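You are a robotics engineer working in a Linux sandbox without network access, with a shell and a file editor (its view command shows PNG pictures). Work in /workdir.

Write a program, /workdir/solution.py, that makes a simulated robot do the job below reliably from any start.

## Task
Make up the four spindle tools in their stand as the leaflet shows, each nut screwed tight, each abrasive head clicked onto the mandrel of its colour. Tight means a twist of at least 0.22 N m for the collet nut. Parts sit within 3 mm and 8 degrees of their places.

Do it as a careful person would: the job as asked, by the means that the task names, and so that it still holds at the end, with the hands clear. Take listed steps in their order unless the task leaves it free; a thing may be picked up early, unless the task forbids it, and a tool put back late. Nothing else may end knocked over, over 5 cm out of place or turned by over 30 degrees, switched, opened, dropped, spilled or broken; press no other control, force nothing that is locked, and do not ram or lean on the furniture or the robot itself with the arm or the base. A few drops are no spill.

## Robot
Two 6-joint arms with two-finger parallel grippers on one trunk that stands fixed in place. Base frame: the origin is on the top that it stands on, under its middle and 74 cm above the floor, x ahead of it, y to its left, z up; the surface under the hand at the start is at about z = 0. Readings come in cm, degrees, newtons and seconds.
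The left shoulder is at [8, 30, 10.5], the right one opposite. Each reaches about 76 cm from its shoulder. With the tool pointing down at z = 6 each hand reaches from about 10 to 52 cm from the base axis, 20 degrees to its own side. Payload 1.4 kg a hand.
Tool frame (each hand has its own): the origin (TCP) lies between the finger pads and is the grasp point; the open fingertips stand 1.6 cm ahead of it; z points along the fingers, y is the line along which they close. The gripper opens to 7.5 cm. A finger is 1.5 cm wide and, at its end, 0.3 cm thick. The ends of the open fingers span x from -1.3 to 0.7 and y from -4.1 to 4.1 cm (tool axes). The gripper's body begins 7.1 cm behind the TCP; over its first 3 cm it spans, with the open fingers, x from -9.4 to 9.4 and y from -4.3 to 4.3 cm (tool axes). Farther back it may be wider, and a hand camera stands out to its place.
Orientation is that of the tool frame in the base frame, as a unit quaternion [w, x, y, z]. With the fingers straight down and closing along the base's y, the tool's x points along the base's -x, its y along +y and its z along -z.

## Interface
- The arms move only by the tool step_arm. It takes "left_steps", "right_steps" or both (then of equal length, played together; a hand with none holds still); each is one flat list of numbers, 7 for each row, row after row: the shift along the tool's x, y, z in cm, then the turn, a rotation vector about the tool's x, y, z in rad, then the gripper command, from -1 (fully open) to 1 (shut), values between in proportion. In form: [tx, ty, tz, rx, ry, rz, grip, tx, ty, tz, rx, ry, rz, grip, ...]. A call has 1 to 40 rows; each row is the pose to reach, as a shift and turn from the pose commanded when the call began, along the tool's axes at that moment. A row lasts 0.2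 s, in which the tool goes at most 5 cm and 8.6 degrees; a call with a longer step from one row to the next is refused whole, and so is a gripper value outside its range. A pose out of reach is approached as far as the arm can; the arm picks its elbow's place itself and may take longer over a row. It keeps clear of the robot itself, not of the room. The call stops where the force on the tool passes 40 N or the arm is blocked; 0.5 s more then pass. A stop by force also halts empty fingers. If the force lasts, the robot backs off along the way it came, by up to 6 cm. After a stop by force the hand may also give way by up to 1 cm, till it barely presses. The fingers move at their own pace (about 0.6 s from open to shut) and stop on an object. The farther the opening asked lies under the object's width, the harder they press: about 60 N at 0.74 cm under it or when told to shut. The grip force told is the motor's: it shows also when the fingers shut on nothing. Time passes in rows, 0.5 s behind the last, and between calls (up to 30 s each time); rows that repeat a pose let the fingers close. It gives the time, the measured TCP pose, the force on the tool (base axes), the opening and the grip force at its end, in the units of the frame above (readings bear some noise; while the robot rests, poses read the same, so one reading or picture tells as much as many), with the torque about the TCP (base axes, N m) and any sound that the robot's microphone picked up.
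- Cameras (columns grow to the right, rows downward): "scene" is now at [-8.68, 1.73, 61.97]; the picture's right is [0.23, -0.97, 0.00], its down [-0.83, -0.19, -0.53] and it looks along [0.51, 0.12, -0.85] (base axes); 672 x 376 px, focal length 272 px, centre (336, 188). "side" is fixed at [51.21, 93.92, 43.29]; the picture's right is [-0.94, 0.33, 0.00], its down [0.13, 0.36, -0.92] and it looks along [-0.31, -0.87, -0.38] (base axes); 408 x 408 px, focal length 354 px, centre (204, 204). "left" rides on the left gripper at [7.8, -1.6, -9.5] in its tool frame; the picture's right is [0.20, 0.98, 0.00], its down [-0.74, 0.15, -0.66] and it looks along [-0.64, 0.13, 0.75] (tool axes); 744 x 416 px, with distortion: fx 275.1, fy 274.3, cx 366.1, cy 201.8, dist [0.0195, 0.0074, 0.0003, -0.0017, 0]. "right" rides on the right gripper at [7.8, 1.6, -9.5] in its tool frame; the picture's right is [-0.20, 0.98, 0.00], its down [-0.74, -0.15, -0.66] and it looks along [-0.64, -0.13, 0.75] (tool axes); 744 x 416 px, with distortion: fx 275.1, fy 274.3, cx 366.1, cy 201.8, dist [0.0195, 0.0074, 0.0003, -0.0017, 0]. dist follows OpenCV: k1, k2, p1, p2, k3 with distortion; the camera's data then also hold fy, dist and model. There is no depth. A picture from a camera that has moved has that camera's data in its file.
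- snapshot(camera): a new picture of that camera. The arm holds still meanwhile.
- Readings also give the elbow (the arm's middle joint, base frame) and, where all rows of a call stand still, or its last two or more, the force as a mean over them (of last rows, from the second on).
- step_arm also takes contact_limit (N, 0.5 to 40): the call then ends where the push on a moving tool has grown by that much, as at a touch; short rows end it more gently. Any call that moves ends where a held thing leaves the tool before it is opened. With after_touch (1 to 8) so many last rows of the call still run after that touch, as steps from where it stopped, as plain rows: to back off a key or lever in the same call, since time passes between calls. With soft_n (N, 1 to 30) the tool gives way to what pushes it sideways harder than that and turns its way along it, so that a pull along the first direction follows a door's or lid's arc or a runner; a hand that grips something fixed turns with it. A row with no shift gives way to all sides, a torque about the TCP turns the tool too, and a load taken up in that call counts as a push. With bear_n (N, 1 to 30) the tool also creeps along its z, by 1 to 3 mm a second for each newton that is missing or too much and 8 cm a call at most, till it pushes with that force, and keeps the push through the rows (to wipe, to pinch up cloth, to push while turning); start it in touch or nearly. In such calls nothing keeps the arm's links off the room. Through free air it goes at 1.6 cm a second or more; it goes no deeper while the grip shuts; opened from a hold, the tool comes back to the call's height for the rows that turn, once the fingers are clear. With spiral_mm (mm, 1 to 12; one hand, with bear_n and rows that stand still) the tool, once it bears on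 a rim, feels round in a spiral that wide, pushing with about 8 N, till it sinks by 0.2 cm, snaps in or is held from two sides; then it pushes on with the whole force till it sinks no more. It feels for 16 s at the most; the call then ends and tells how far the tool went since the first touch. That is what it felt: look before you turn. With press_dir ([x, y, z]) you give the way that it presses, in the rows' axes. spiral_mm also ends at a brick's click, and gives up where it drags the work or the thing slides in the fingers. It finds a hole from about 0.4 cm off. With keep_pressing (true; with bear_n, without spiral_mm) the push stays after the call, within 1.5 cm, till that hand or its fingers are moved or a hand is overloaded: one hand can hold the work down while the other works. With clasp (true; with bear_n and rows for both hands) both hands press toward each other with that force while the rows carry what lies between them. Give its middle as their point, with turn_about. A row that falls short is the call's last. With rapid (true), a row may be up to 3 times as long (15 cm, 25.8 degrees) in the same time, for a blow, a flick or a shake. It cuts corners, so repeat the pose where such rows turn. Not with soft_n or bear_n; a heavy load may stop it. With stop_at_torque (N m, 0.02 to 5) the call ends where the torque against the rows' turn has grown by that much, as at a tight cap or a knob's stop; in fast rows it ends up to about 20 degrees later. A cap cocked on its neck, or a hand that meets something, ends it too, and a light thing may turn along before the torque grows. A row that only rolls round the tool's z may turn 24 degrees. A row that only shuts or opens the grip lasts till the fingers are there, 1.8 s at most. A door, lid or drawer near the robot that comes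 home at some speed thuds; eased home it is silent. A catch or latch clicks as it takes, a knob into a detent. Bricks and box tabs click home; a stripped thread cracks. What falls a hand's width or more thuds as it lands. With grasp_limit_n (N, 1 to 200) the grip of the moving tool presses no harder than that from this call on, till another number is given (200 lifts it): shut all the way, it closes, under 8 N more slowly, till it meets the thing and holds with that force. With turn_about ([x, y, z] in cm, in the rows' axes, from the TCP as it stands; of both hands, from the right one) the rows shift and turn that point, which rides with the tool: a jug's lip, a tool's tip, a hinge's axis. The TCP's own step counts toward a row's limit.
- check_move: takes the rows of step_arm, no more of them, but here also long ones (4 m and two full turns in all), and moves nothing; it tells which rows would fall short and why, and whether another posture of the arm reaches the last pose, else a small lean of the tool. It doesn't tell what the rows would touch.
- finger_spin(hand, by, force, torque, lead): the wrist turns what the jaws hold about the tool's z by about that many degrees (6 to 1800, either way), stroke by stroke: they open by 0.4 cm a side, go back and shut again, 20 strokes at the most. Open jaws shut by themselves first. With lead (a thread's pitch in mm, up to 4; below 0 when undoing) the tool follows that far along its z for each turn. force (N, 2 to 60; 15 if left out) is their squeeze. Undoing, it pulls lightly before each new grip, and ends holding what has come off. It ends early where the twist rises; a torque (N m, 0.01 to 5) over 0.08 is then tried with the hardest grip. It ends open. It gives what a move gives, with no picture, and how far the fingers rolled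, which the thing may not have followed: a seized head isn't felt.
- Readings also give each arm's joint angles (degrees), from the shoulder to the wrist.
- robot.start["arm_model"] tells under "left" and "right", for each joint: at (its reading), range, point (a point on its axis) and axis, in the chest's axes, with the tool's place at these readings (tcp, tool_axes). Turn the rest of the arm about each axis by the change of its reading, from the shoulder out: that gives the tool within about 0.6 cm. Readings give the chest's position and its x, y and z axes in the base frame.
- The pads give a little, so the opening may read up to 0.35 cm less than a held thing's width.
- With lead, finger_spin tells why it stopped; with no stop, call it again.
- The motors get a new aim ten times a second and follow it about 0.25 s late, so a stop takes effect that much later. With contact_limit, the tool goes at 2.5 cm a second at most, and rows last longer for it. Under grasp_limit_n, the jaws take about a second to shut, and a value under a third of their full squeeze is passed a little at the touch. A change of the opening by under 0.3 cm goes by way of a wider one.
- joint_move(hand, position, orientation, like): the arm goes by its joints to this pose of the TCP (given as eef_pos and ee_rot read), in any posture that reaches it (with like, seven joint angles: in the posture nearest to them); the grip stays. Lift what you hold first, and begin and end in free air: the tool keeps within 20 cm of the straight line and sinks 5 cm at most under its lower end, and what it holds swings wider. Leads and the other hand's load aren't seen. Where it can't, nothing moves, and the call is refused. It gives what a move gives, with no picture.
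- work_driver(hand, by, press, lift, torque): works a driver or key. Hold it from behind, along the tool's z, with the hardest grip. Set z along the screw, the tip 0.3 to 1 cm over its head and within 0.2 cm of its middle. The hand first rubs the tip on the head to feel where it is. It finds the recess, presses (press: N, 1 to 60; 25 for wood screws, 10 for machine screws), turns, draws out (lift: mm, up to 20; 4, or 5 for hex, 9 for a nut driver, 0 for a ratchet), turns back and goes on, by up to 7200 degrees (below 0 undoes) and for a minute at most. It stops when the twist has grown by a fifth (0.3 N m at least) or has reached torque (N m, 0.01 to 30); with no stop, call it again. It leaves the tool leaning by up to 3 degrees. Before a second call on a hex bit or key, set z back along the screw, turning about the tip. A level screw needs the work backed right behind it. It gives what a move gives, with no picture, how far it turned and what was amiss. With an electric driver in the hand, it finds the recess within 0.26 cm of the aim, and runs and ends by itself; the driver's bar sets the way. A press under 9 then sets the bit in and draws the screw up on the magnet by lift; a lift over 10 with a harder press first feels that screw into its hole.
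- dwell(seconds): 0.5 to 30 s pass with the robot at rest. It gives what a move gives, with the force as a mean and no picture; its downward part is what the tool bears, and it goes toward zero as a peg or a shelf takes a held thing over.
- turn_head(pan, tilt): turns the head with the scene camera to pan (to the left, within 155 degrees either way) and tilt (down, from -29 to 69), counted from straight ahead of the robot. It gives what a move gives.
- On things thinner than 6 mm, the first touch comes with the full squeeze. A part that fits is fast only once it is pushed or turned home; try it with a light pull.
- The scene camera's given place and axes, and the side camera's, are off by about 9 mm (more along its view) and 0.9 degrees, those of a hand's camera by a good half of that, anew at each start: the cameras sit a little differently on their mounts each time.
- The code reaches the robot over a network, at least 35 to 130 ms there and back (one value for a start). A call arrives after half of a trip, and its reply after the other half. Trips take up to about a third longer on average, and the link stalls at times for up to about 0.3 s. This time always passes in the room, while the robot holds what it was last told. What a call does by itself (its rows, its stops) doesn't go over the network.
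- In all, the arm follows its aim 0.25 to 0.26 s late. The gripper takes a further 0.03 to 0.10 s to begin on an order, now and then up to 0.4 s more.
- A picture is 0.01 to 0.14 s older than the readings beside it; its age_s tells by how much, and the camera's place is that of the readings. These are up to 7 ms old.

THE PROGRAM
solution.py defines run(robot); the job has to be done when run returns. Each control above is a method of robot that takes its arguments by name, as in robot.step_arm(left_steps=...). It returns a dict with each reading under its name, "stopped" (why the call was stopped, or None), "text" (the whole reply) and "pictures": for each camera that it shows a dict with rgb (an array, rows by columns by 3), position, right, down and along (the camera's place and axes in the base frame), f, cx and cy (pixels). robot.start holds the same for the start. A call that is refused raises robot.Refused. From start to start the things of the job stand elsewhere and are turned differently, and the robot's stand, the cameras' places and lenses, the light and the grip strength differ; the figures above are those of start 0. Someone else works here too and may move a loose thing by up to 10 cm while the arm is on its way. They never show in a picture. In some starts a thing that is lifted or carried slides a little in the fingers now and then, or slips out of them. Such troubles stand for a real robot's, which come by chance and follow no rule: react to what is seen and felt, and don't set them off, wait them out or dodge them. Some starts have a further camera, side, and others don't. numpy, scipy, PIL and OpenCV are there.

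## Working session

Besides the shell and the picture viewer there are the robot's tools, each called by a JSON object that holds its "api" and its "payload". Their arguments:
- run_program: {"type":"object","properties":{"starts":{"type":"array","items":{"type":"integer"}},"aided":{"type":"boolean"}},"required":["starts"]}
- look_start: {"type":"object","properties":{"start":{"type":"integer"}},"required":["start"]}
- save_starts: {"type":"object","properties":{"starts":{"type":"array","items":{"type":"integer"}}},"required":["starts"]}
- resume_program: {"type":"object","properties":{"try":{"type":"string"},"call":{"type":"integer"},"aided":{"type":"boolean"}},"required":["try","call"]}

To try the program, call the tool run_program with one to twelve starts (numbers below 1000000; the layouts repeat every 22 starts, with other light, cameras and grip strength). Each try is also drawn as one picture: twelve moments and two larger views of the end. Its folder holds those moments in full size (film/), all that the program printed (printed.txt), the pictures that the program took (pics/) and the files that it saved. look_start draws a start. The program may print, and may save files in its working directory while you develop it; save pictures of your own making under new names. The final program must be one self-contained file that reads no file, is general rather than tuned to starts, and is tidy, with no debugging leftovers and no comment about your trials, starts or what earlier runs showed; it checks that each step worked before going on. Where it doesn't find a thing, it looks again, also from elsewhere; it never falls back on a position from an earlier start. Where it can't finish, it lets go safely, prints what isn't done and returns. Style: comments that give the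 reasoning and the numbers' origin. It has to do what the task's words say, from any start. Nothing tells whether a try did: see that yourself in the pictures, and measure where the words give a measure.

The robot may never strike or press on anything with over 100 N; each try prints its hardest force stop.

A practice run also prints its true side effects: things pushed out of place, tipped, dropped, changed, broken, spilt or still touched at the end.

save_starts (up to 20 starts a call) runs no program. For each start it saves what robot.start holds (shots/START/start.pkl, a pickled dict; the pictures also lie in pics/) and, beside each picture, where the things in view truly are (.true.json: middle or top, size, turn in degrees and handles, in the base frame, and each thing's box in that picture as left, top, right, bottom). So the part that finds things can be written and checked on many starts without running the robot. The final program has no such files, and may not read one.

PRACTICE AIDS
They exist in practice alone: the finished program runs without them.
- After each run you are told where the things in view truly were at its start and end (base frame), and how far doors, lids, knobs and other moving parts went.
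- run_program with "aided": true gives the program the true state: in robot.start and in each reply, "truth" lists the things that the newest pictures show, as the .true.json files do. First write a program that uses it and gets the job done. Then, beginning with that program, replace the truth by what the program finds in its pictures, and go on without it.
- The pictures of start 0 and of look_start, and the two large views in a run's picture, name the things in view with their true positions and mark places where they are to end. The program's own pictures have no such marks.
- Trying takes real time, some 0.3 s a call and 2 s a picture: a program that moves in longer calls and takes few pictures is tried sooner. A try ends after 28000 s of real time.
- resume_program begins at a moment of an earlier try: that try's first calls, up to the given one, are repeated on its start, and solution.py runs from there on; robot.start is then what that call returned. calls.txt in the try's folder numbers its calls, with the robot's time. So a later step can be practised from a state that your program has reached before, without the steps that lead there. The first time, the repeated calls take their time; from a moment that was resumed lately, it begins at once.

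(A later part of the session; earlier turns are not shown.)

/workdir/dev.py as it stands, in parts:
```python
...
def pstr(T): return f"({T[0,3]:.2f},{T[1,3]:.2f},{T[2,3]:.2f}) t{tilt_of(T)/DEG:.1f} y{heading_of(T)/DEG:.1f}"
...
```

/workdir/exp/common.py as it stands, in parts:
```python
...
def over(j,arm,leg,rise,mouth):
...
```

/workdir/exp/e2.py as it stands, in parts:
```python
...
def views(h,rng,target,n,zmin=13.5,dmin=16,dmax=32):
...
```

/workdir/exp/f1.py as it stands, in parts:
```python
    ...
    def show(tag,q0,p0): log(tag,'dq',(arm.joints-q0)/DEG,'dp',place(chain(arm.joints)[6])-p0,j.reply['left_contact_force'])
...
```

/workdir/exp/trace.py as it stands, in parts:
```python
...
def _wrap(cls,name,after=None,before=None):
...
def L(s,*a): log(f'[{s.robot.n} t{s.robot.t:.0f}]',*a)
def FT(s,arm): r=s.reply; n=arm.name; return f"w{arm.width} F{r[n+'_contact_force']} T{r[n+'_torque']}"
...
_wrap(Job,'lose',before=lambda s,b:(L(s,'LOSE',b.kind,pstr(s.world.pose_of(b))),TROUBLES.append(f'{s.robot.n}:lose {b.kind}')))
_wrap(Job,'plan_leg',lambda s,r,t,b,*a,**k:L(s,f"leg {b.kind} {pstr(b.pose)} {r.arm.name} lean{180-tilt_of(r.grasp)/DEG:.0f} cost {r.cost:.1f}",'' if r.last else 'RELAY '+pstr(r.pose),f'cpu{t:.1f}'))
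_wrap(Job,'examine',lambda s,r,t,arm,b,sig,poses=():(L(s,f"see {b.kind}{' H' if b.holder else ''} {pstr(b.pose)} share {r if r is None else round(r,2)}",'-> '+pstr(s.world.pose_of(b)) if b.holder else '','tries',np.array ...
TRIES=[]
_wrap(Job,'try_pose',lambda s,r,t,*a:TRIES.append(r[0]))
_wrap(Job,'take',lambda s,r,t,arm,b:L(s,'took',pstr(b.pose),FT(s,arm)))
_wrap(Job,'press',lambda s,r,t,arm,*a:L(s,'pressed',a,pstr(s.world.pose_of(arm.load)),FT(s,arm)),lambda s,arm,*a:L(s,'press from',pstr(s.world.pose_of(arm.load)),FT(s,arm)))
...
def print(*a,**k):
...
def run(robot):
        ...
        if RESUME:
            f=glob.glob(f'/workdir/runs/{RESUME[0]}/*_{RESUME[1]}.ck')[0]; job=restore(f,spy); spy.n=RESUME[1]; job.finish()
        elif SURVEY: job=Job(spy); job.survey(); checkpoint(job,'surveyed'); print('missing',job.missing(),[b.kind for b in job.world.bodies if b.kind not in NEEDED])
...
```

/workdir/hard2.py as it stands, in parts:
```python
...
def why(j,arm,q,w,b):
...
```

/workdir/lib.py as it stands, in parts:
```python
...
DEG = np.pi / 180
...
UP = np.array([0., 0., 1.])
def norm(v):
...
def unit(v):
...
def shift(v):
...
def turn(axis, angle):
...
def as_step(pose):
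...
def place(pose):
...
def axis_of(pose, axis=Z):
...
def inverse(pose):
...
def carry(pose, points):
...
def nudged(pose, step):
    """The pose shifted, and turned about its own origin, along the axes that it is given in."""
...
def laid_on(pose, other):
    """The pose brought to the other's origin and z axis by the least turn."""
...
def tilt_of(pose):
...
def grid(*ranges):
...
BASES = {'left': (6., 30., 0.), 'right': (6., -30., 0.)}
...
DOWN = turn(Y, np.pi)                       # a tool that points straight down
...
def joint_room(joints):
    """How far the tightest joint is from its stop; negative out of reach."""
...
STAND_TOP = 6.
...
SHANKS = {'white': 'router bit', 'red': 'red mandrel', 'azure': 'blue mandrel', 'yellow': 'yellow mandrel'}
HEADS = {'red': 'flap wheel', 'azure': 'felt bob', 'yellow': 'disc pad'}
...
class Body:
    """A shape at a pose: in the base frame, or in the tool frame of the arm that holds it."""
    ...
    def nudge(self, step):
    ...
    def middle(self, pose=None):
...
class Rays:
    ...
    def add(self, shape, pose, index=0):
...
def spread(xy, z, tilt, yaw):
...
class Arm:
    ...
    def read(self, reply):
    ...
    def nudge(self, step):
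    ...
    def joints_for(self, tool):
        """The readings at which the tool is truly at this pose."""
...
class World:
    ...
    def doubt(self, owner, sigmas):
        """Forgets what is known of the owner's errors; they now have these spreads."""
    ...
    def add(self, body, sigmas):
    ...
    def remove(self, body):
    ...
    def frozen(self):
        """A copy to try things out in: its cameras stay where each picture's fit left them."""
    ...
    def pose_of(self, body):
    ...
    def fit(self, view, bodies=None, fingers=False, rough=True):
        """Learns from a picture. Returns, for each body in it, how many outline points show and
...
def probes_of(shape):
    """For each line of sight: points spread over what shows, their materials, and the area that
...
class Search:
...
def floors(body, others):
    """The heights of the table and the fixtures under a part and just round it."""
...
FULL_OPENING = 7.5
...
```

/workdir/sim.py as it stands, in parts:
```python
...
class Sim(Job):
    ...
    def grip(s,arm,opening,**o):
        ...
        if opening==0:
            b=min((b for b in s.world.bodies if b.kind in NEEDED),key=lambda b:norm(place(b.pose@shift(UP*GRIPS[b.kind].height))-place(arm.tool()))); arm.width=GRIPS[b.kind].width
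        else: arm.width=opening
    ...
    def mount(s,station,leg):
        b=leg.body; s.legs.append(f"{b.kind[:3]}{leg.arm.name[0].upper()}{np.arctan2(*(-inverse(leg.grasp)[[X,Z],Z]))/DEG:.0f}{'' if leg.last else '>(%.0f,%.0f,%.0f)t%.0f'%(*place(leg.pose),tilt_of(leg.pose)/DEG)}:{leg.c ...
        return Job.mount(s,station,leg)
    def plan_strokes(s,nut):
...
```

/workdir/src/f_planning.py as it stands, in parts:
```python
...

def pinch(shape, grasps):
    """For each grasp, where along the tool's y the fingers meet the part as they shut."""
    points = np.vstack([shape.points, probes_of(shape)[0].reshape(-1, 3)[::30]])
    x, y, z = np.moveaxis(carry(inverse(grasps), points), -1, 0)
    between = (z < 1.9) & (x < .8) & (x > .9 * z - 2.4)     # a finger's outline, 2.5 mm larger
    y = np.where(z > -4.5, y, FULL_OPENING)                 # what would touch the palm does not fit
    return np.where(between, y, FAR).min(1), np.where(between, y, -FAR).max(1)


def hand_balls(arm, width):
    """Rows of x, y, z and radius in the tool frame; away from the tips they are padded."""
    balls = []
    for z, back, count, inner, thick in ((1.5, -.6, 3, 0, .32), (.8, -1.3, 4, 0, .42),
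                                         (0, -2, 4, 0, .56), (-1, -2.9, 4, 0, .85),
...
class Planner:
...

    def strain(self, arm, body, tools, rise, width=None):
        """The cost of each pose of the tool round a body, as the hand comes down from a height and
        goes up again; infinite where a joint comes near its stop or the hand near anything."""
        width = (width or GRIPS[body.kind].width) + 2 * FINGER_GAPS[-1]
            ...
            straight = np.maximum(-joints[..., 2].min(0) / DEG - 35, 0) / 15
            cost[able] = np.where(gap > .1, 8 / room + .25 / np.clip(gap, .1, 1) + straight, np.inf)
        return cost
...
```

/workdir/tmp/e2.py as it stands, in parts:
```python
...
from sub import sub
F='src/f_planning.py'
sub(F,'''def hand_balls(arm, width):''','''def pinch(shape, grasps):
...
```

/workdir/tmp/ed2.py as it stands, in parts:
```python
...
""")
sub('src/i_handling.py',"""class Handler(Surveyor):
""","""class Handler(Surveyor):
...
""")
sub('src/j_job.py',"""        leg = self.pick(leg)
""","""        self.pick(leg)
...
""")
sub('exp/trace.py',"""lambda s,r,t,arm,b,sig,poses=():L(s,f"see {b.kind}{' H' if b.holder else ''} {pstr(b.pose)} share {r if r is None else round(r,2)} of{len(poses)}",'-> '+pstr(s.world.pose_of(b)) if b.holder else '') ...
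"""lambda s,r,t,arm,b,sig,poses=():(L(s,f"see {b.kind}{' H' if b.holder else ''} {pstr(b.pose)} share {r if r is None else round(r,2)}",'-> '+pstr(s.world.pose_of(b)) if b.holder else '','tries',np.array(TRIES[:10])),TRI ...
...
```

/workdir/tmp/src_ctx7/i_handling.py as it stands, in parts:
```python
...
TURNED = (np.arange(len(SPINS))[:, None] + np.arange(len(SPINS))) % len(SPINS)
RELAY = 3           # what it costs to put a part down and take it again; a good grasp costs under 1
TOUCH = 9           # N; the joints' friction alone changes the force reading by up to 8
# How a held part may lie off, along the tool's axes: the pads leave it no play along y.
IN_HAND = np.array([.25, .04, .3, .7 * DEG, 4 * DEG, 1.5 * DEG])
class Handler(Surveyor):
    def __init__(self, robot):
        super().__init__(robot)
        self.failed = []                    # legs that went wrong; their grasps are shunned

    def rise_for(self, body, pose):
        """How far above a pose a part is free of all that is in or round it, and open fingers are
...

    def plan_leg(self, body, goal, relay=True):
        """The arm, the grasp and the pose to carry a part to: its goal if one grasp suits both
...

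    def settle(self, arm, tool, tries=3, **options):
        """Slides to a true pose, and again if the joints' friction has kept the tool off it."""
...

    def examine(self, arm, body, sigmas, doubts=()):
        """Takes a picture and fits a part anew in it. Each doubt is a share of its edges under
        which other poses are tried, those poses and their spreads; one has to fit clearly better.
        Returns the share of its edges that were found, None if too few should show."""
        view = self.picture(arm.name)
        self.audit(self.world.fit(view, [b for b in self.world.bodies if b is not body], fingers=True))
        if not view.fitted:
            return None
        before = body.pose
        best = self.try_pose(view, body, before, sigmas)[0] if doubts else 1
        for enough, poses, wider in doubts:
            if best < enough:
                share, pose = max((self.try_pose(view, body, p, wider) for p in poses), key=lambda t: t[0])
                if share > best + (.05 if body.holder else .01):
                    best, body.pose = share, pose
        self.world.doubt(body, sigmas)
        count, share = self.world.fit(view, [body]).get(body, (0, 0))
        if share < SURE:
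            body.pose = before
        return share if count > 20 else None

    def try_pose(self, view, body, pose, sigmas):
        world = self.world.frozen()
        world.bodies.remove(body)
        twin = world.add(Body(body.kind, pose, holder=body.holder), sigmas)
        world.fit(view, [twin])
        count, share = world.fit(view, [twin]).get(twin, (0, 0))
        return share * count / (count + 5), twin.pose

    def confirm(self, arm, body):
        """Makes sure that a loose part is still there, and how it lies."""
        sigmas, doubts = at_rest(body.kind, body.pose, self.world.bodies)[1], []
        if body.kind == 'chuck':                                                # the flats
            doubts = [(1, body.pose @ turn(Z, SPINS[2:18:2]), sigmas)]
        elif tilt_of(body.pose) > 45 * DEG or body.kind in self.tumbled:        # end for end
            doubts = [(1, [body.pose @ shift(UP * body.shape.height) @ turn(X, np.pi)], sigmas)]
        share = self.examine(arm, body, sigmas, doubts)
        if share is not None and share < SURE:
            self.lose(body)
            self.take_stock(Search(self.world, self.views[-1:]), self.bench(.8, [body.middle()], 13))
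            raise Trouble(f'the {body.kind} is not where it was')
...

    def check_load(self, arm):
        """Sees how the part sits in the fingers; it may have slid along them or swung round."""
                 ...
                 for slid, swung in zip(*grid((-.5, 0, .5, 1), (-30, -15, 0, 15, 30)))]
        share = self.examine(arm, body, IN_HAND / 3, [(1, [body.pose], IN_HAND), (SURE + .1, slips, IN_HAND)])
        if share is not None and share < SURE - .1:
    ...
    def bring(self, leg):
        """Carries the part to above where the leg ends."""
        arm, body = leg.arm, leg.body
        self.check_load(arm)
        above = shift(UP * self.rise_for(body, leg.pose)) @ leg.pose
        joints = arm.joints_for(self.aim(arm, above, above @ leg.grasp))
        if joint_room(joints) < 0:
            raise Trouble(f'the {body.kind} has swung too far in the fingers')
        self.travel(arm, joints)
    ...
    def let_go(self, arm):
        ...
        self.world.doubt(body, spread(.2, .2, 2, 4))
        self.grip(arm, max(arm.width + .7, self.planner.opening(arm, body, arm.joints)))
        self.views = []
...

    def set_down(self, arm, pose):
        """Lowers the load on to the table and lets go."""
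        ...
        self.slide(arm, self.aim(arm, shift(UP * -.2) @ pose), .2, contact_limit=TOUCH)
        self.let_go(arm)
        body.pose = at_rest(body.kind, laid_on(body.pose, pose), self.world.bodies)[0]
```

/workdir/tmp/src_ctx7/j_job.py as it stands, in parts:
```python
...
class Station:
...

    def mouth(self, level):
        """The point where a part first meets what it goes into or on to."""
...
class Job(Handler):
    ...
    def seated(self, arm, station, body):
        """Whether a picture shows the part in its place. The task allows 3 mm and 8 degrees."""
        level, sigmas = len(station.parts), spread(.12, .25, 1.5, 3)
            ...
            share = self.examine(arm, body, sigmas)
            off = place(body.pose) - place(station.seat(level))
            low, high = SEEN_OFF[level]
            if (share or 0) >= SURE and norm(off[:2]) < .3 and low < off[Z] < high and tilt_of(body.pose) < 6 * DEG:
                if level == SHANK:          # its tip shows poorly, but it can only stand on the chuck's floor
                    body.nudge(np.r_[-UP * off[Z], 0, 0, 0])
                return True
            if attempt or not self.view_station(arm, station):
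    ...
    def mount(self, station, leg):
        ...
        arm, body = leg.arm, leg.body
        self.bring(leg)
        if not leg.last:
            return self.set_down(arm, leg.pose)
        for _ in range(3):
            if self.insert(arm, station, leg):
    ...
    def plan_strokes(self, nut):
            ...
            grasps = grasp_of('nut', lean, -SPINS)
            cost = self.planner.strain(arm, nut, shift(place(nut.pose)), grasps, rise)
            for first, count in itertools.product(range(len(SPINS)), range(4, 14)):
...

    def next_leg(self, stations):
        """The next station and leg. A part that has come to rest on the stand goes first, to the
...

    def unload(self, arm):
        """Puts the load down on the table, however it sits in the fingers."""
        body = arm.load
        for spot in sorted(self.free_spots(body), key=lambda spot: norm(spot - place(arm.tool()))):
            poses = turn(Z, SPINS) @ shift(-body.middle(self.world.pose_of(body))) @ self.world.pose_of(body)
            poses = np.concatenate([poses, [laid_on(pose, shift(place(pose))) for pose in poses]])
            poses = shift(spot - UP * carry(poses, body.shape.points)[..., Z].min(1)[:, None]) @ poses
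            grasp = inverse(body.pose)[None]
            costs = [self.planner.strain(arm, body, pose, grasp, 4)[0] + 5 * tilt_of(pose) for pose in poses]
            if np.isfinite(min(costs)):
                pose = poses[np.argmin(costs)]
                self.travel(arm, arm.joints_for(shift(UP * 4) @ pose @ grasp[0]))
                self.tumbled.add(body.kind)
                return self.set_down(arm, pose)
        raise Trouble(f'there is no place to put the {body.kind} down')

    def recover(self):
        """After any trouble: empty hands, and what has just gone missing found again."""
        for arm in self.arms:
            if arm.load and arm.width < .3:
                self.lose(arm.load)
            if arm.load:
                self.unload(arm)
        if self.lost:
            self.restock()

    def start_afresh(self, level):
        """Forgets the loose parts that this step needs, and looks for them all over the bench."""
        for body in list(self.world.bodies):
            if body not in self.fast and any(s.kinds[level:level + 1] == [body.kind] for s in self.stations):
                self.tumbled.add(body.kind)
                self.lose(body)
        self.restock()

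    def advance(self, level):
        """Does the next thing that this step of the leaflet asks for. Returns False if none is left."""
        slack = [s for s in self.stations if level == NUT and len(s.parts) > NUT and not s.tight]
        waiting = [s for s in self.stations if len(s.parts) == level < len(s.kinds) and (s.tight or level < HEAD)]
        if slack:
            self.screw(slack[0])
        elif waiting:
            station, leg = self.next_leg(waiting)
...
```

```bash
cd /workdir; export OMP_NUM_THREADS=1; cat > tmp/e3.py <<'E'
import sys; sys.path.insert(0,'/workdir')
from sub import sub
F='src/i_handling.py'
s=open(F).read(); i=s.index('    def plan_leg('); j=s.index('    def settle(')
s=s[:i]+'''    def grasps(self, body, pose):
        """All square grasps of a part. A shank that lies on the table takes the very fingertips."""
        low = body.kind in SHANKS.values() and tilt_of(pose) > 45 * DEG
        return grasp_of(body.kind, *grid(LEANS, SPINS), 1.35 if low else None)

    def costs(self, body, pose, fussy=1):
        """What it costs to take or leave a part at a pose: by arm, lean, how the part is turned
        from this pose, and spin of the grasp."""
        rise, tools = self.rise_for(body, pose), pose @ self.grasps(body, pose)
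        # The more the hand leans, the less its camera sees of the top of things.
        lean = np.arctan2(-tools[:, Z, X], -tools[:, Z, Z])
        found = [self.planner.strain(arm, body, tools, rise) + fussy * ((lean - 15 * DEG) / (50 * DEG))**2
                 for arm in self.arms]
        found = np.reshape(found, (2, len(LEANS), len(SPINS))).astype(np.float32)
        if body.kind == 'chuck':            # beyond these leans the fingers shut on its flange
            found[:, (LEANS < -60 * DEG) | (LEANS > 120 * DEG)] = np.inf
        return found[..., TURNED]

    def routes(self, body, goal):
        """Ever longer lists of places to put a part: its goal, then also relays where it stands,
        then where it lies. Each has the cost of the rest of the way, by how the part is turned."""
        # A wrist that leans over 35 degrees gives way under the push that a head needs.
        there = self.costs(body, goal, 25 if body.kind in HEADS.values() else 1.5)
        if body.kind == 'chuck':
            there[:, :, abs(np.sin(SPINS)) > .01] = np.inf
        places = [SimpleNamespace(pose=goal, cost=there, onward=np.zeros(len(SPINS)))]
        yield places
        for lying in (False, True):
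            places += [SimpleNamespace(pose=pose, cost=self.costs(body, pose), fee=RELAY + lying,
                                       onward=np.full(len(SPINS), np.inf)) for pose in self.relays(body, lying)]
            for _ in range(3):              # each round allows for one more relay on the way
                best = np.min([(p.cost + p.onward[:, None]).min(2, keepdims=True) for p in places], 0)
                for p in places[1:]:
                    p.onward = p.fee + (p.cost + best).min((0, 1, 3))
            yield places

    def shunned(self, arm, tools):
        """An extra cost for poses of the tool that are like those of legs that went wrong."""
        cost = np.zeros(len(tools))
        for leg in self.failed if len(tools) else ():
            off = as_step(inverse(leg.start @ leg.grasp) @ tools) / np.repeat((4, 30 * DEG), 3)
            cost += 4 * np.exp(-norm(off)**2) * (leg.arm is arm)
        return cost

    def plan_leg(self, body, goal, relay=True):
        """The arm and the grasp for a part. It is the last leg if that grasp also suits the goal;
        else the part gets there by way of relays."""
        grasps, here = self.grasps(body, body.pose), self.costs(body, body.pose)[:, :, :1]
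        here += np.reshape([self.shunned(arm, body.pose @ grasps) for arm in self.arms], here.shape)
        for places in self.routes(body, goal):
            total, to = min(((here + p.cost + p.onward[:, None], p) for p in places), key=lambda plan: plan[0].min())
            if not relay or total.min() < 8 or not np.isfinite(here.min()):
                break
        arm, lean, turned, spin = np.unravel_index(total.argmin(), total.shape)
        leg = SimpleNamespace(body=body, start=body.pose, goal=goal, pose=goal @ turn(Z, SPINS[turned]),
                              arm=self.arms[arm], grasp=grasps[lean * len(SPINS) + spin], square=True,
                              width=GRIPS[body.kind].width, last=to is places[0], cost=total.min())
        return self.askew(leg) if relay and leg.cost > ASKEW + 2 else leg

    def askew(self, leg):
        """For a part that lies badly: a leg with any grasp at all, just to get it into the open.
        Grasps are drawn at random, and then ever more closely round the best one."""
        body, random = leg.body, self.world.random
        rise = self.rise_for(body, body.pose)
        # Where along the part, the hand's heading and two leans, and where on the pads.
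        low, high = np.array([(.25, .85), (-4, 4), (-1.3, 1.3), (-1, 1), (-.3, .5), (-1.4, -.2)]).T
        best, scatter = None, .1
        for draw in range(150):
            if best is None or draw < 25:
                rows = random.uniform(low, high, (2000, 6))
            elif scatter > .02:
                rows, scatter = (best + scatter * (high - low) * random.normal(size=(2000, 6))).clip(low, high), .7 * scatter
            else:
                break
            along, heading, pitch, roll, x, z = rows.T
            tools = shift(carry(body.pose, np.outer(along, UP * body.shape.height))) @ turn(Z, heading)
            grasps = inverse(body.pose) @ tools @ turn(Y, pitch) @ turn(X, roll) @ DOWN @ shift(np.c_[x, 0 * x, z])
            one, other = pinch(body.shape, grasps)
            grasps, widths = grasps @ shift(np.outer((one + other) / 2, (0, 1, 0))), np.ceil((other - one) * 5) / 5
            # Fingers hold best across a part or end to end, deep in the pads, and near its middle.
            slant = grasps[:, Z, Y]**2
            fee = ASKEW + 12 * slant * (1 - slant) + (z + .2)**2 + 4 * (along - .55)**2 + pitch**2 + roll**2
            for arm, width in itertools.product(self.arms, np.unique(widths[widths < FULL_OPENING - 1])):
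                k = np.flatnonzero((widths == width) & (fee < leg.cost))
                tools = body.pose @ grasps[k]
                cost = fee[k] + self.planner.strain(arm, body, tools, rise, width) + self.shunned(arm, tools)
                if cost.min(initial=np.inf) < leg.cost:
                    k = k[cost.argmin()]
                    best = rows[k]
                    vars(leg).update(arm=arm, grasp=grasps[k], width=width, square=False, last=False, cost=cost.min())
        return leg

'''+s[j:]
i=s.index('    def examine('); j=s.index('    def check_load(')
s=s[:i]+'''    def examine(self, arm, body, sigmas, doubts=()):
        """Takes a picture and fits a part anew in it. Each doubt is a share of its edges under
        which other poses are tried, those poses and their spreads; one has to fit clearly better.
        Returns the share of its edges that were found, None if too few should show."""
        view = self.picture(arm.name)
        self.audit(self.world.fit(view, [b for b in self.world.bodies if b is not body], fingers=True))
        if not view.fitted:
            return None
        before = body.pose
        best, _, rough = self.try_poses(view, body, [before], sigmas)
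        for enough, poses, wider in doubts:
            if best < enough:
                share, pose, _ = self.try_poses(view, body, poses, wider)
                if share > best + (.05 if body.holder else .02):
                    best, body.pose, rough = share, pose, False
        self.world.doubt(body, sigmas)
        count, share = self.world.fit(view, [body], rough=rough).get(body, (0, 0))
        if share < SURE:
            body.pose = before
        return share if count > 20 else None

    def try_poses(self, view, body, poses, sigmas):
        """The best fit from these poses: its share of the edges, its pose, and whether the start was
        taken as rough. Colours reach farther than edges, but steel in the shade misleads them."""
        found = []
        for pose, rough in itertools.product(poses, (False, True)):
            world = self.world.frozen()
            world.bodies.remove(body)
            twin = world.add(Body(body.kind, pose, holder=body.holder), sigmas)
            world.fit(view, [twin], rough=rough)
            count, share = world.fit(view, [twin], rough=False).get(twin, (0, 0))
            found.append((share * count / (count + 5), twin.pose, rough))
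        return max(found, key=lambda fit: fit[0])

    def confirm(self, arm, body):
        """Makes sure that a loose part is still there, and how it lies."""
        sigmas, doubts = at_rest(body.kind, body.pose, self.world.bodies)[1], []
        steps = floors(body, self.world.bodies) - place(body.pose)[Z]
        steps = steps[(.4 < abs(steps)) & (abs(steps) < 1)]
        if len(steps) and tilt_of(body.pose) < 9 * DEG:                         # on a strip or beside it
            doubts.append((1, shift(np.outer(steps, UP)) @ body.pose, spread(.5, .02, .5, 15)))
        if body.kind == 'chuck':                                                # the flats
            doubts.append((1, body.pose @ turn(Z, SPINS[2:18:2]), sigmas))
        elif tilt_of(body.pose) > 45 * DEG or body.kind in self.tumbled:        # end for end
            doubts.append((1, [body.pose @ shift(UP * body.shape.height) @ turn(X, np.pi)], sigmas))
        share = self.examine(arm, body, sigmas, doubts + [(SURE + .15, [body.pose], spread(.6, .4, 8, 15))])
        if share is not None and share < SURE:
            self.lose(body)
            self.take_stock(Search(self.world, self.views[-1:]), self.bench(.8, [body.middle()], 13))
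            raise Trouble(f'the {body.kind} is not where it was')

    def pick(self, leg):
        """Takes a part, after a look from overhead and one from just above it. If it lies
        otherwise than was thought, the leg is planned anew."""
        body, self.goal = leg.body, leg.goal
        rise = self.rise_for(body, body.pose)
        self.park(self.world.other(leg.arm))
        ring = body.middle() + np.array([(r * np.cos(a), r * np.sin(a), 0) for r in (2, 8) for a in SPINS[::3]])
        way, _ = self.planner.viewpoint(leg.arm, ring, np.repeat((3, 1), 12), 20,
                                        leg.arm.joints_for(shift(UP * rise) @ body.pose @ leg.grasp))
        if way:
            self.opening[leg.arm] = min(leg.width + 2 * FINGER_GAPS[0], FULL_OPENING)
            self.follow(leg.arm, way)
            self.confirm(leg.arm, body)
        for looks in range(5):
            tool = body.pose @ leg.grasp
            change = norm(as_step(inverse(leg.start @ leg.grasp) @ tool) / np.repeat((.7, 9 * DEG), 3))
            if change > 1 or (change > .3 and np.isinf(self.planner.strain(leg.arm, body, tool[None], rise, leg.width))):
                vars(leg).update(vars(self.plan_leg(body, leg.goal)))
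            elif looks:
                break
            if self.lost or not np.isfinite(leg.cost) or looks == 4:
                raise Trouble(f'there is no sure way to the {body.kind}')
            self.park(self.world.other(leg.arm))
            opening = self.planner.opening(leg.arm, body, leg.arm.joints_for(body.pose @ leg.grasp), leg.width)
            if abs(opening - leg.arm.width) > .2:
                self.grip(leg.arm, opening)
            self.travel(leg.arm, leg.arm.joints_for(shift(UP * rise) @ body.pose @ leg.grasp))
            self.confirm(leg.arm, body)
        self.views = []
        try:
            if self.slide(leg.arm, shift(UP * .3) @ tool, .8, contact_limit=2 * TOUCH) or self.settle(leg.arm, tool):
                raise Trouble(f'the fingers met something on the way to the {body.kind}')
            self.take(leg)
        finally:
            self.withdraw(leg.arm, place(tool)[Z] + rise - place(leg.arm.tool())[Z])

    def take(self, leg):
        """Shuts the fingers on a part. They centre it between them, and unless it jams askew
        they set it square to them."""
        arm, body, opening = leg.arm, leg.body, self.opening[leg.arm]
        square = -.5 < self.grip(arm, 0) - GRIPS[body.kind].width < .25     # the pads give up to 0.35
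        if not square and (leg.square or arm.width < .6):
            self.grip(arm, opening)
            raise Trouble(f'the fingers did not shut on the {body.kind}')
        pose = inverse(arm.tool()) @ body.pose
        if square and abs(pose[Y, Z]) < .7:
            held = shift(UP * ((UP * GRIPS[body.kind].depth - place(pose)) @ axis_of(pose)))
            across = np.cross(axis_of(pose), unit(axis_of(pose) * (1, 0, 1)))
            pose = nudged(pose @ held, np.r_[0, -(pose @ held)[Y, 3], 0, across]) @ inverse(held)
        body.pose, body.holder, arm.load = pose, arm, body
        self.world.doubt(body, IN_HAND / 3)

'''+s[j:]
open(F,'w').write(s)
sub(F,'''(SURE + .1, slips, IN_HAND)])''','''(SURE + .1, slips, IN_HAND),
                                                      (SURE, [body.pose], spread(.3, .3, 12, 12))])''')
sub(F,'''        """Carries the part to above where the leg ends."""
        arm, body = leg.arm, leg.body
        self.check_load(arm)
''','''        """Carries the part to above its goal."""
        arm, body = leg.arm, leg.body
''')
sub(F,'self.planner.opening(arm, body, arm.joints)))','self.planner.opening(arm, body, arm.joints, arm.width + .1)))')
s=open(F).read(); i=s.index('    def set_down(')
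s=s[:i]+'''    def unload(self, arm):
        """Puts the load down where it can best be taken anew. If it sits in the fingers so that no
        relay suits it, it is put on the table just as it hangs, and may fall over."""
        body, options = arm.load, []
        grasp, hanging = inverse(body.pose), turn(Z, SPINS) @ self.world.pose_of(body)
        hanging = shift(-place(hanging) * (1, 1, 0) - UP * carry(hanging[0], body.shape.points)[:, Z].min()) @ hanging

        def option(poses, onward):
            rise = self.rise_for(body, poses[0])
            cost = self.planner.strain(arm, body, poses @ grasp, rise, arm.width + .1) + onward
            return cost.min(), poses[cost.argmin()], rise

        for places in self.routes(body, self.goal):
            options = [option(p.pose @ turn(Z, SPINS), p.onward.clip(max=25)) for p in places[1:]]
            if any(cost < 8 for cost, _, _ in options):
                break
        options += [option(shift(spot) @ hanging, 30) for spot in self.free_spots(body)]
        for cost, pose, rise in sorted(options, key=lambda option: option[0])[:5]:
            way = np.isfinite(cost) and self.planner.path(arm, arm.joints_for(shift(UP * rise) @ pose @ grasp), arm.width)
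            if way:
                if cost > 30:
                    self.tumbled.add(body.kind)
                self.follow(arm, way)
                return self.set_down(arm, pose)
        raise Trouble(f'there is no place to put the {body.kind} down')

    def set_down(self, arm, pose):
        """Lowers the load on to its place and lets go. A last look tells if it slid on the way."""
        body = arm.load
        self.examine(arm, body, IN_HAND)
        if not self.slide(arm, self.aim(arm, shift(UP * .5) @ pose), .8, contact_limit=2 * TOUCH):
            self.slide(arm, self.aim(arm, shift(UP * -.2) @ pose), .2, contact_limit=TOUCH)
        self.let_go(arm)
        body.pose = at_rest(body.kind, laid_on(body.pose, pose), self.world.bodies)[0]


'''
open(F,'w').write(s)
sub(F,'''RELAY = 3           # what it costs to put a part down and take it again; a good grasp costs under 1
''','''RELAY = 3           # what it costs to put a part down and take it again; a good grasp costs under 1
ASKEW = 12          # and to do so with a grasp that is not square to it
''')
sub(F,'''        self.failed = []                    # legs that went wrong; their grasps are shunned
''','''        self.failed = []                    # legs that went wrong; their grasps are shunned
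        self.goal = None                    # of the part that was taken last
''')
F='src/j_job.py'
s=open(F).read(); i=s.index('    def next_leg('); j=s.index('    def recover(')
s=s[:i]+'''    def loose(self, kind):
        return sorted((body for body in self.all(kind) if body not in self.fast), key=lambda body: -body.middle()[Y])

    def next_leg(self, stations):
        """The next station and leg. A part that has come to rest on the stand goes to the station
        that it blocks; the others are paired with the stations from left to right."""
        level, pairs = len(stations[0].parts), []
        for kind in dict.fromkeys(station.kinds[level] for station in stations):
            parts, wanting = self.loose(kind), [station for station in stations if station.kinds[level] == kind]
            for body, station in itertools.product(parts, wanting):
                if norm((body.middle() - station.mouth(CHUCK))[:2]) < 3.6 and body.middle()[Z] > STAND_TOP - 1:
                    if body in parts and station in wanting:
                        pairs.insert(0, (wanting.pop(wanting.index(station)), parts.pop(parts.index(body))))
            pairs += zip(wanting, parts)
        # What one part blocks is free once that part is gone, so the easy ones go first.
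        for relay, easy in ((False, 4), (True, 9)):
            legs = []
            for station, body in pairs:
                # Planned a little high: the fingers stay above the chuck as the collet goes in.
                legs.append((station, self.plan_leg(body, shift(UP * .5 * (level == COLLET)) @ station.seat(level), relay)))
                if legs[-1][1].cost < easy:
                    return legs[-1]
        if not any(np.isfinite(leg.cost) for _, leg in legs):
            raise Stuck(f'no {stations[0].kinds[level]} was found within reach')
        return min(legs, key=lambda pair: pair[1].cost)

'''+s[j:]
open(F,'w').write(s)
sub(F,'''        self.bring(leg)
        if not leg.last:
            return self.set_down(arm, leg.pose)
''','''        self.check_load(arm)
        if not leg.last:
            return self.unload(arm)
        self.bring(leg)
''')
sub(F,'''        self.let_go(arm)
        if not self.seated(arm, station, body):
''','''        self.let_go(arm)
        self.accept(arm, station, body)

    def accept(self, arm, station, body):
        if not self.seated(arm, station, body):
''')
sub(F,'''            off = place(body.pose) - place(station.seat(level))
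            low, high = SEEN_OFF[level]
            if (share or 0) >= SURE and norm(off[:2]) < .3 and low < off[Z] < high and tilt_of(body.pose) < 6 * DEG:
                if level == SHANK:          # its tip shows poorly, but it can only stand on the chuck's floor
                    body.nudge(np.r_[-UP * off[Z], 0, 0, 0])
''','''            if (share or 0) >= SURE and station.holds(body):
                if level == SHANK:          # its tip shows poorly, but it can only stand on the chuck's floor
                    body.nudge(np.r_[UP * place(station.seat(level) - body.pose), 0, 0, 0])
''')
sub(F,'''Whether a picture shows the part in its place. The task allows 3 mm and 8 degrees.''','''Whether a picture shows the part in its place.''')
sub(F,'''    def mouth(self, level):''','''    def holds(self, body):
        """Whether a part is where the next one belongs. The task allows 3 mm and 8 degrees."""
        off, (low, high) = place(body.pose - self.seat(len(self.parts))), SEEN_OFF[len(self.parts)]
        return norm(off[:2]) < .3 and low < off[Z] < high and tilt_of(body.pose) < 6 * DEG

    def mouth(self, level):''')
sub(F,'''            cost = self.planner.strain(arm, nut, shift(place(nut.pose)), grasps, rise)''','''            cost = self.planner.strain(arm, nut, shift(place(nut.pose)) @ grasps, rise)''')
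sub(F,'''        if slack:
            self.screw(slack[0])
''','''        fallen = [(s, body) for s in waiting for body in self.loose(s.kinds[level]) if level < HEAD and s.holds(body)]
        if slack:
            self.screw(slack[0])
        elif fallen:                        # it slipped out of the fingers right into its seat
            station, body = fallen[0]
            arm = min(self.arms, key=lambda arm: norm(body.middle() - BASES[arm.name]))
            self.park(self.world.other(arm))
            self.view_station(arm, station)
            self.accept(arm, station, body)
''')
E
python tmp/e3.py; python - <<'E'
import sys; sys.path.insert(0,'/workdir')
from sub import sub
sub('sim.py','''{np.arctan2(*(-inverse(leg.grasp)[[X,Z],Z]))/DEG:.0f}{'' if leg.last else '>(%.0f,%.0f,%.0f)t%.0f'%(*place(leg.pose),tilt_of(leg.pose)/DEG)}:{leg.cost:.0f}")
        return Job.mount(s,station,leg)''','''{np.arctan2(*(-inverse(leg.grasp)[[X,Z],Z]))/DEG:.0f}{'' if leg.square else '~%.0f'%(np.arcsin(abs(leg.grasp[Z,Y]))/DEG)}:{leg.cost:.0f}")
        s.leg=leg; return Job.mount(s,station,leg)
    def set_down(s,arm,pose):
        s.legs[-1]=s.legs[-1].replace(':','>(%.0f,%.0f,%.0f)t%.0f:'%(*place(pose),tilt_of(pose)/DEG)); Job.set_down(s,arm,pose)''')
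sub('sim.py','''            b=min((b for b in s.world.bodies if b.kind in NEEDED),key=lambda b:norm(place(b.pose@shift(UP*GRIPS[b.kind].height))-place(arm.tool()))); arm.width=GRIPS[b.kind].width''','''            arm.width=GRIPS['nut'].width if sys._getframe(1).f_code.co_name=='screw' else s.leg.width''')
sub('exp/trace.py','''lean{180-tilt_of(r.grasp)/DEG:.0f} cost {r.cost:.1f}",'' if r.last else 'RELAY '+pstr(r.pose),''','''lean{np.arctan2(*(-inverse(r.grasp)[[X,Z],Z]))/DEG:.0f} cost {r.cost:.1f}",'' if r.last else 'RELAY' if r.square else f'ASKEW {np.arcsin(abs(r.grasp[Z,Y]))/DEG:.0f} w{r.width:.1f}',''')
sub('exp/trace.py',"""_wrap(Job,'try_pose',""","""_wrap(Job,'set_down',before=lambda s,arm,p:L(s,'SET DOWN',pstr(p)))\n_wrap(Job,'try_poses',""")
sub('exp/trace.py',"""lambda s,r,t,arm,b:L(s,'took',pstr(b.pose),FT(s,arm))""","""lambda s,r,t,leg:L(s,'took',pstr(leg.body.pose),FT(s,leg.arm))""")
E
./build.sh; (python sim.py 1 10 3 0 > tmp/s1.txt 2>&1 &) ; python sim.py 12 14 9 19 > tmp/s2.txt 2>&1; sleep 15; cat tmp/s1.txt tmp/s2.txt | cut -c1-420
```

```text
1 [2, 2, 1, 2] cpu18 chuL40:2 chuR44:2 colL52:3 [] ['no collet was found within reach.']
10 [4, 5, 5, 5] cpu14 colL-20~4>(15,2,0)t0:14 rouL48:3 bluL48:3 ['S13', 'S13', 'S13', 'S13'] []
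3 [4, 5, 5, 5] cpu14 chuL-88~7>(38,36,7)t90:13 chuL52:3 rouL52:4 bluL52:3 ['S13', 'S13', 'S13', 'S13'] []
0 [4, 5, 5, 5] cpu15 chuL-91~0>(34,44,7)t90:13 chuL52:3 rouR56:4 bluR48:3 ['S13', 'S13', 'S13', 'S13'] []
12 [4, 5, 5, 5] cpu34 colL-157~87>(38,50,6)t90:13 colL-28:4 disR32:5 flaR108>(12,-9,2)t90:12 flaL-40>(13,-8,0)t0:7 ['S13', 'S13', 'S13', 'S13'] []
14 [4, 1, 5, 5] cpu110 colR33~18:14 colR12~25:16 colR30~19:18 colR33~18:22 colR37~14:25 colR26~21:28 colR11~23:20 colR35~27:32 colR28~20:34 colR37~13:37 colR27~20>(15,-0,0)t0:38 disR36:6 ['S13', 'S12', 'S12'] ['no free path for the right arm.', 'Not done: the flap wheel tool still lacks its collet, red mandrel, nut, flap wheel.']
9 [4, 5, 5, 5] cpu14 chuL52:3 chuL88>(31,40,5)t0:8 rouL48:3 nutL40:3 ['S12', 'S13', 'S13', 'S13'] ['no free path for the left arm.']
19 [4, 5, 5, 5] cpu14 chuR-48>(15,-2,0)t0:7 nutR48:4 nutR-20:4 nutR-4>(15,0,0)t0:8 ['S13', 'S12', 'S12', 'S13'] []
```

```bash
cd /workdir; export OMP_NUM_THREADS=1; cat > tmp/t3.py <<'E'
import sys; sys.path.insert(0,'/workdir')
from hard2 import *
def best_gap(j,b,arm,zmin=-1.4):
    R=np.random.default_rng(0); low,high=np.array([(.15,.9),(-4,4),(-1.3,1.3),(-1,1),(-.3,.5),(zmin,-.2)]).T
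    out=[]
    for rep in range(3):
      rows=R.uniform(low,high,(6000,6))
      for it in range(10):
        along,heading,pitch,roll,x,z=rows.T
        tools=shift(carry(b.pose,np.outer(along,UP*b.shape.height)))@turn(Z,heading)@turn(Y,pitch)@turn(X,roll)@DOWN@shift(np.c_[x,0*x,z])
        G=inverse(b.pose)@tools; o,t=pinch(b.shape,G); G=G@shift(np.outer((o+t)/2,(0,1,0))); W=np.ceil((t-o)*5)/5
        q=arm.joints_for(b.pose@G); g=np.full(len(q),-9.)
        for w in np.unique(W[W<6]):
            k=np.flatnonzero((W==w)&(joint_room(q)>4*DEG))
            if len(k): g[k]=j.planner.clearance(arm,q[k],w+.7,without=(b,j.world.other(arm)))[0]
        e=np.argsort(-g)[:12]; i=e[0]; best=(round(g[i],2),rows[i].round(2),W[i],round(np.arcsin(abs(G[i,Z,Y]))/DEG),why(j,arm,q[i],W[i]+.7,b) if g[i]>-9 else None)
        rows=(np.repeat(rows[e],100,0)+R.normal(size=(1200,6))*(high-low)*.08*.7**it).clip(low,high)
      print('  ',arm.name,*best)
j=load(1); quiet(j); b=min(j.all('collet'),key=lambda b:norm(b.middle()-(33,-9,1))); print(pstr(b.pose),b.middle(),axis_of(b.pose),pstr(j.stand.pose),pstr(j.all('block')[0].pose))
for a in j.arms: best_gap(j,b,a)
for s in j.stations:
    st,leg=j.next_leg([s for s in j.stations if not s.parts]); j.mount(st,leg)
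print('with chucks')
for a in j.arms: best_gap(j,b,a)
E
python tmp/t3.py | sed 's/np.float64//g' | cut -c1-250
```

```text
(31.84,-9.58,1.14) t88.5 y122.8 [33.28 -8.78  1.18] [0.88 0.48 0.03] (33.02,-27.56,0.00) t0.0 y-0.1 (36.08,-0.03,0.00) t0.0 y0.0
   left 0.42 [ 0.15 -1.6  -0.44  0.29 -0.22 -1.4 ] 4.0 63 [((0.42), 'floor', 6, [0.5, -2.5, 1.5, 0.2]), ((0.42), 'stand', 6, [-0.5, -2.5, 1.5, 0.2]), ((0.46), 'block', 6, [-0.2, -3.7, -4.6, 1.0])]
   left 0.38 [ 0.15 -1.6  -0.45  0.29 -0.24 -1.34] 4.0 64 [((0.38), 'floor', 6, [0.5, -2.5, 1.5, 0.2]), ((0.38), 'stand', 6, [-4.8, -3.4, -3.3, 0.8]), ((0.45), 'block', 6, [-0.1, 3.4, -3.3, 0.8])]
   left 0.37 [ 0.29 -1.61 -0.43  0.28 -0.29 -1.4 ] 4.0 63 [((0.37), 'block', 6, [-0.2, -3.7, -4.6, 1.0]), ((0.37), 'stand', 6, [-0.5, -2.5, 1.5, 0.2]), ((0.38), 'floor', 6, [0.5, -2.5, 1.5, 0.2])]
   right 0.33 [ 0.17  1.68 -0.35 -0.25  0.12 -1.39] 4.0 60 [((0.33), 'block', 6, [-3.5, 3.0, -2.0, 0.6]), ((0.34), 'stand', 6, [8.5, 1.6, -10.8, 2.1]), ((0.35), 'floor', 6, [0.5, 2.5, 1.5, 0.2])]
   right 0.32 [ 0.15  1.67 -0.35 -0.23  0.14 -1.34] 4.0 60 [((0.32), 'floor', 6, [0.5, 2.5, 1.5, 0.2]), ((0.32), 'stand', 6, [-0.2, 3.7, -4.6, 1.0]), ((0.33), 'block', 6, [-3.5, 3.0, -2.0, 0.6])]
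   right 0.29 [ 0.24  1.66 -0.34 -0.23  0.3  -1.4 ] 4.0 60 [((0.29), 'floor', 6, [0.5, 2.5, 1.5, 0.2]), ((0.3), 'stand', 6, [0.5, 2.5, 1.5, 0.2]), ((0.31), 'block', 6, [-3.5, 3.0, -2.0, 0.6])]
with chucks
   left 0.43 [ 0.15 -1.62 -0.46  0.32 -0.27 -1.4 ] 3.8 63 [((0.43), 'stand', 6, [-0.0, -2.4, 1.5, 0.2]), ((0.44), 'block', 6, [-0.1, -3.3, -3.3, 0.8]), ((0.45), 'floor', 6, [0.5, -2.4, 1.5, 0.2])]
   left 0.43 [ 0.15 -1.64 -0.45  0.33 -0.28 -1.4 ] 3.8 62 [((0.43), 'block', 6, [-0.1, -3.3, -3.3, 0.8]), ((0.43), 'floor', 6, [0.5, -2.4, 1.5, 0.2]), ((0.43), 'stand', 6, [-0.0, -2.4, 1.5, 0.2])]
   left 0.34 [ 0.15 -1.59 -0.43  0.28 -0.03 -1.4 ] 4.0 63 [((0.34), 'stand', 6, [-0.5, -2.5, 1.5, 0.2]), ((0.35), 'chuck', 6, [-8.9, 3.8, -5.8, 1.3]), ((0.35), 'floor', 6, [0.5, -2.5, 1.5, 0.2])]
   right 0.24 [ 0.15  1.73 -0.22 -0.37  0.09 -1.39] 4.0 59 [((0.24), 'block', 6, [-3.5, 3.0, -2.0, 0.6]), ((0.24), 'floor', 6, [0.5, 2.5, 1.5, 0.2]), ((0.25), 'stand', 6, [0.5, 2.5, 1.5, 0.2])]
   right 0.27 [ 0.15  1.77 -0.25 -0.36  0.04 -1.4 ] 4.0 61 [((0.27), 'block', 6, [-3.5, 3.0, -2.0, 0.6]), ((0.27), 'floor', 6, [0.5, 2.5, 1.5, 0.2]), ((0.27), 'stand', 6, [0.5, 2.5, 1.5, 0.2])]
   right 0.29 [ 0.15  1.74 -0.28 -0.38 -0.17 -1.4 ] 4.0 59 [((0.29), 'block', 6, [-3.5, 3.0, -2.0, 0.6]), ((0.29), 'floor', 6, [0.5, 2.5, 1.5, 0.2]), ((0.41), 'chuck', 6, [8.5, 1.6, -10.8, 2.1])]
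```

```bash
cd /workdir; export OMP_NUM_THREADS=1; cat > tmp/e4.py <<'E'
import sys; sys.path.insert(0,'/workdir')
from sub import sub
F='src/f_planning.py'
s=open(F).read(); i=s.index('def pinch('); j=s.index('def hand_balls(')
s=s[:i]+'''def pinch(shape, grasps):
    """For each grasp, the middle and the width of what lies between the fingers, and by how much
    that width hangs on the hand's aim: a sure grasp is the same 2 mm farther in or out."""
    points = np.vstack([shape.points, probes_of(shape)[0].reshape(-1, 3)[::25]])
    x, y, z = np.moveaxis(carry(inverse(grasps), points), -1, 0)
    inside = np.minimum(np.minimum(1.66 - z, .56 - x), (x - .9 * z + 2.05) / 1.35)  # of a finger's outline
    y = np.where(z > -4.5, y, FULL_OPENING)                 # what would touch the palm does not fit
    (low, high), (sure_low, sure_high) = ((np.where(inside > margin, y, FAR).min(1), np.where(inside > margin, y, -FAR).max(1))
                                          for margin in (-.25, .2))
    return (low + high) / 2, high - low, (high - sure_high) + (sure_low - low)


'''+s[j:]
open(F,'w').write(s)
sub(F,'''    def strain(self, arm, body, tools, rise, width=None):
        """The cost of each pose of the tool round a body, as the hand comes down from a height and
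        goes up again; infinite where a joint comes near its stop or the hand near anything."""''',
'''    def strain(self, arm, body, tools, rise, width=None, blocked=np.inf):
        """The cost of each pose of the tool round a body, as the hand comes down from a height and
        goes up again: infinite where a joint comes near its stop, and from blocked upward where
        the hand is too near to anything."""''')
sub(F,'+ straight, np.inf)','+ straight, blocked + 20 * (.1 - gap))')
F='src/i_handling.py'
s=open(F).read(); i=s.index('    def askew('); j=s.index('    def settle(')
s=s[:i]+'''    def askew(self, leg):
        """For a part that lies badly: a leg with any grasp at all, just to get it into the open.
        Grasps are drawn at random, and then ever more closely round the best ones."""
        body, random, blocked = leg.body, self.world.random, 60
        rise = self.rise_for(body, body.pose)
        # Where along the part, the hand's heading and two leans, and where on the pads.
        low, high = np.array([(.2, .85), (-4, 4), (-1.3, 1.3), (-1, 1), (-.3, .5), (-1.4, -.2)]).T
        for arm in self.arms * 3:
            rows = random.uniform(low, high, (4000, 6))
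            for scatter in .08 * .7**np.arange(8):
                along, heading, pitch, roll, x, z = rows.T
                tools = shift(carry(body.pose, np.outer(along, UP * body.shape.height))) @ turn(Z, heading)
                grasps = inverse(body.pose) @ tools @ turn(Y, pitch) @ turn(X, roll) @ DOWN @ shift(np.c_[x, 0 * x, z])
                middles, widths, unsure = pinch(body.shape, grasps)
                grasps, widths = grasps @ shift(np.outer(middles, (0, 1, 0))), np.ceil(widths * 5) / 5
                cost = ASKEW + 6 * unsure + (z + .2)**2 + 4 * (along - .55)**2 + pitch**2 + roll**2
                cost[widths > FULL_OPENING - 1] = np.inf
                for width in np.unique(widths[np.isfinite(cost)]):
                    tools = body.pose @ grasps[widths == width]
                    cost[widths == width] += (self.planner.strain(arm, body, tools, rise, width, blocked) +
                                              self.shunned(arm, tools))
                best = np.argsort(cost)[:10]
                k = best[0]
                if np.isinf(cost[k]):
                    break
                if cost[k] < min(leg.cost, blocked):
                    vars(leg).update(arm=arm, grasp=grasps[k], width=widths[k], square=False, last=False, cost=cost[k])
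                rows = (np.repeat(rows[best], 80, 0) + scatter * (high - low) * random.normal(size=(800, 6))).clip(low, high)
        return leg

'''+s[j:]
open(F,'w').write(s)
E
python tmp/e4.py; ./build.sh; python sim.py 1 12 10 3 | cut -c1-400; cat > tmp/t4.py <<'E'
import sys; sys.path.insert(0,'/workdir')
from hard2 import *
j=load(14); quiet(j)
f=Planner.path
def path(s,arm,goal,width):
    r=f(s,arm,goal,width)
    if not r:
        print('NO PATH',sys._getframe(2).f_code.co_name,(arm.joints/DEG).round(),(goal/DEG).round(),s.clearance(arm,np.array([arm.joints,goal]),width))
        print(why(j,arm,goal,width,None)); print(why(j,arm,arm.joints,width,None))
        if sys._getframe(1).f_code.co_name=='travel': raise Fail
    return r
Planner.path=path
try: j.finish()
except Fail: print(j.legs[-1])
E
python tmp/t4.py | sed 's/np.float64//g' | cut -c1-250
```

```text
1 [4, 5, 5, 5] cpu25 chuL40:2 chuR44:2 colL52:3 colL-91~63>(38,-0,6)t90:15 colR-24:4 nutR-12:4 ['S13', 'S13', 'S13', 'S12'] []
12 [4, 5, 5, 5] cpu36 colL174~87>(38,50,6)t90:14 colL-28:4 disR32:5 flaR108>(12,-9,2)t90:12 flaL-40>(13,-8,0)t0:7 ['S13', 'S13', 'S13', 'S13'] []
10 [4, 5, 5, 5] cpu13 colL-5~19>(25,8,0)t0:14 rouL48:3 bluL48:3 ['S13', 'S13', 'S13', 'S13'] []
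3 [4, 5, 5, 5] cpu15 chuL-90~19>(38,36,7)t90:13 chuL52:3 rouL52:4 bluL52:3 ['S13', 'S13', 'S13', 'S13'] []
NO PATH pick [ 35.  -4.  12. -22.   0.  -2.] [ 94.  26.   3. -62.  -3. -35.] (array([2.1 , 0.68]), array([14.18,  3.78]))
[((0.74), 'self'), ((0.82), 'foot', 2, [24.5, 0.0, 6.0, 4.5]), ((0.99), 'collet', 6, [0.5, -2.4, 1.5, 0.2])]
[((2.1), 'collet', 6, [0.5, 2.4, 1.5, 0.2]), ((3.0), 'block', 2, [6.0, 0.0, 6.0, 4.5]), ((3.0), 'block', 3, [0.0, 0.0, -7.0, 4.2])]
colR33~18:14
```

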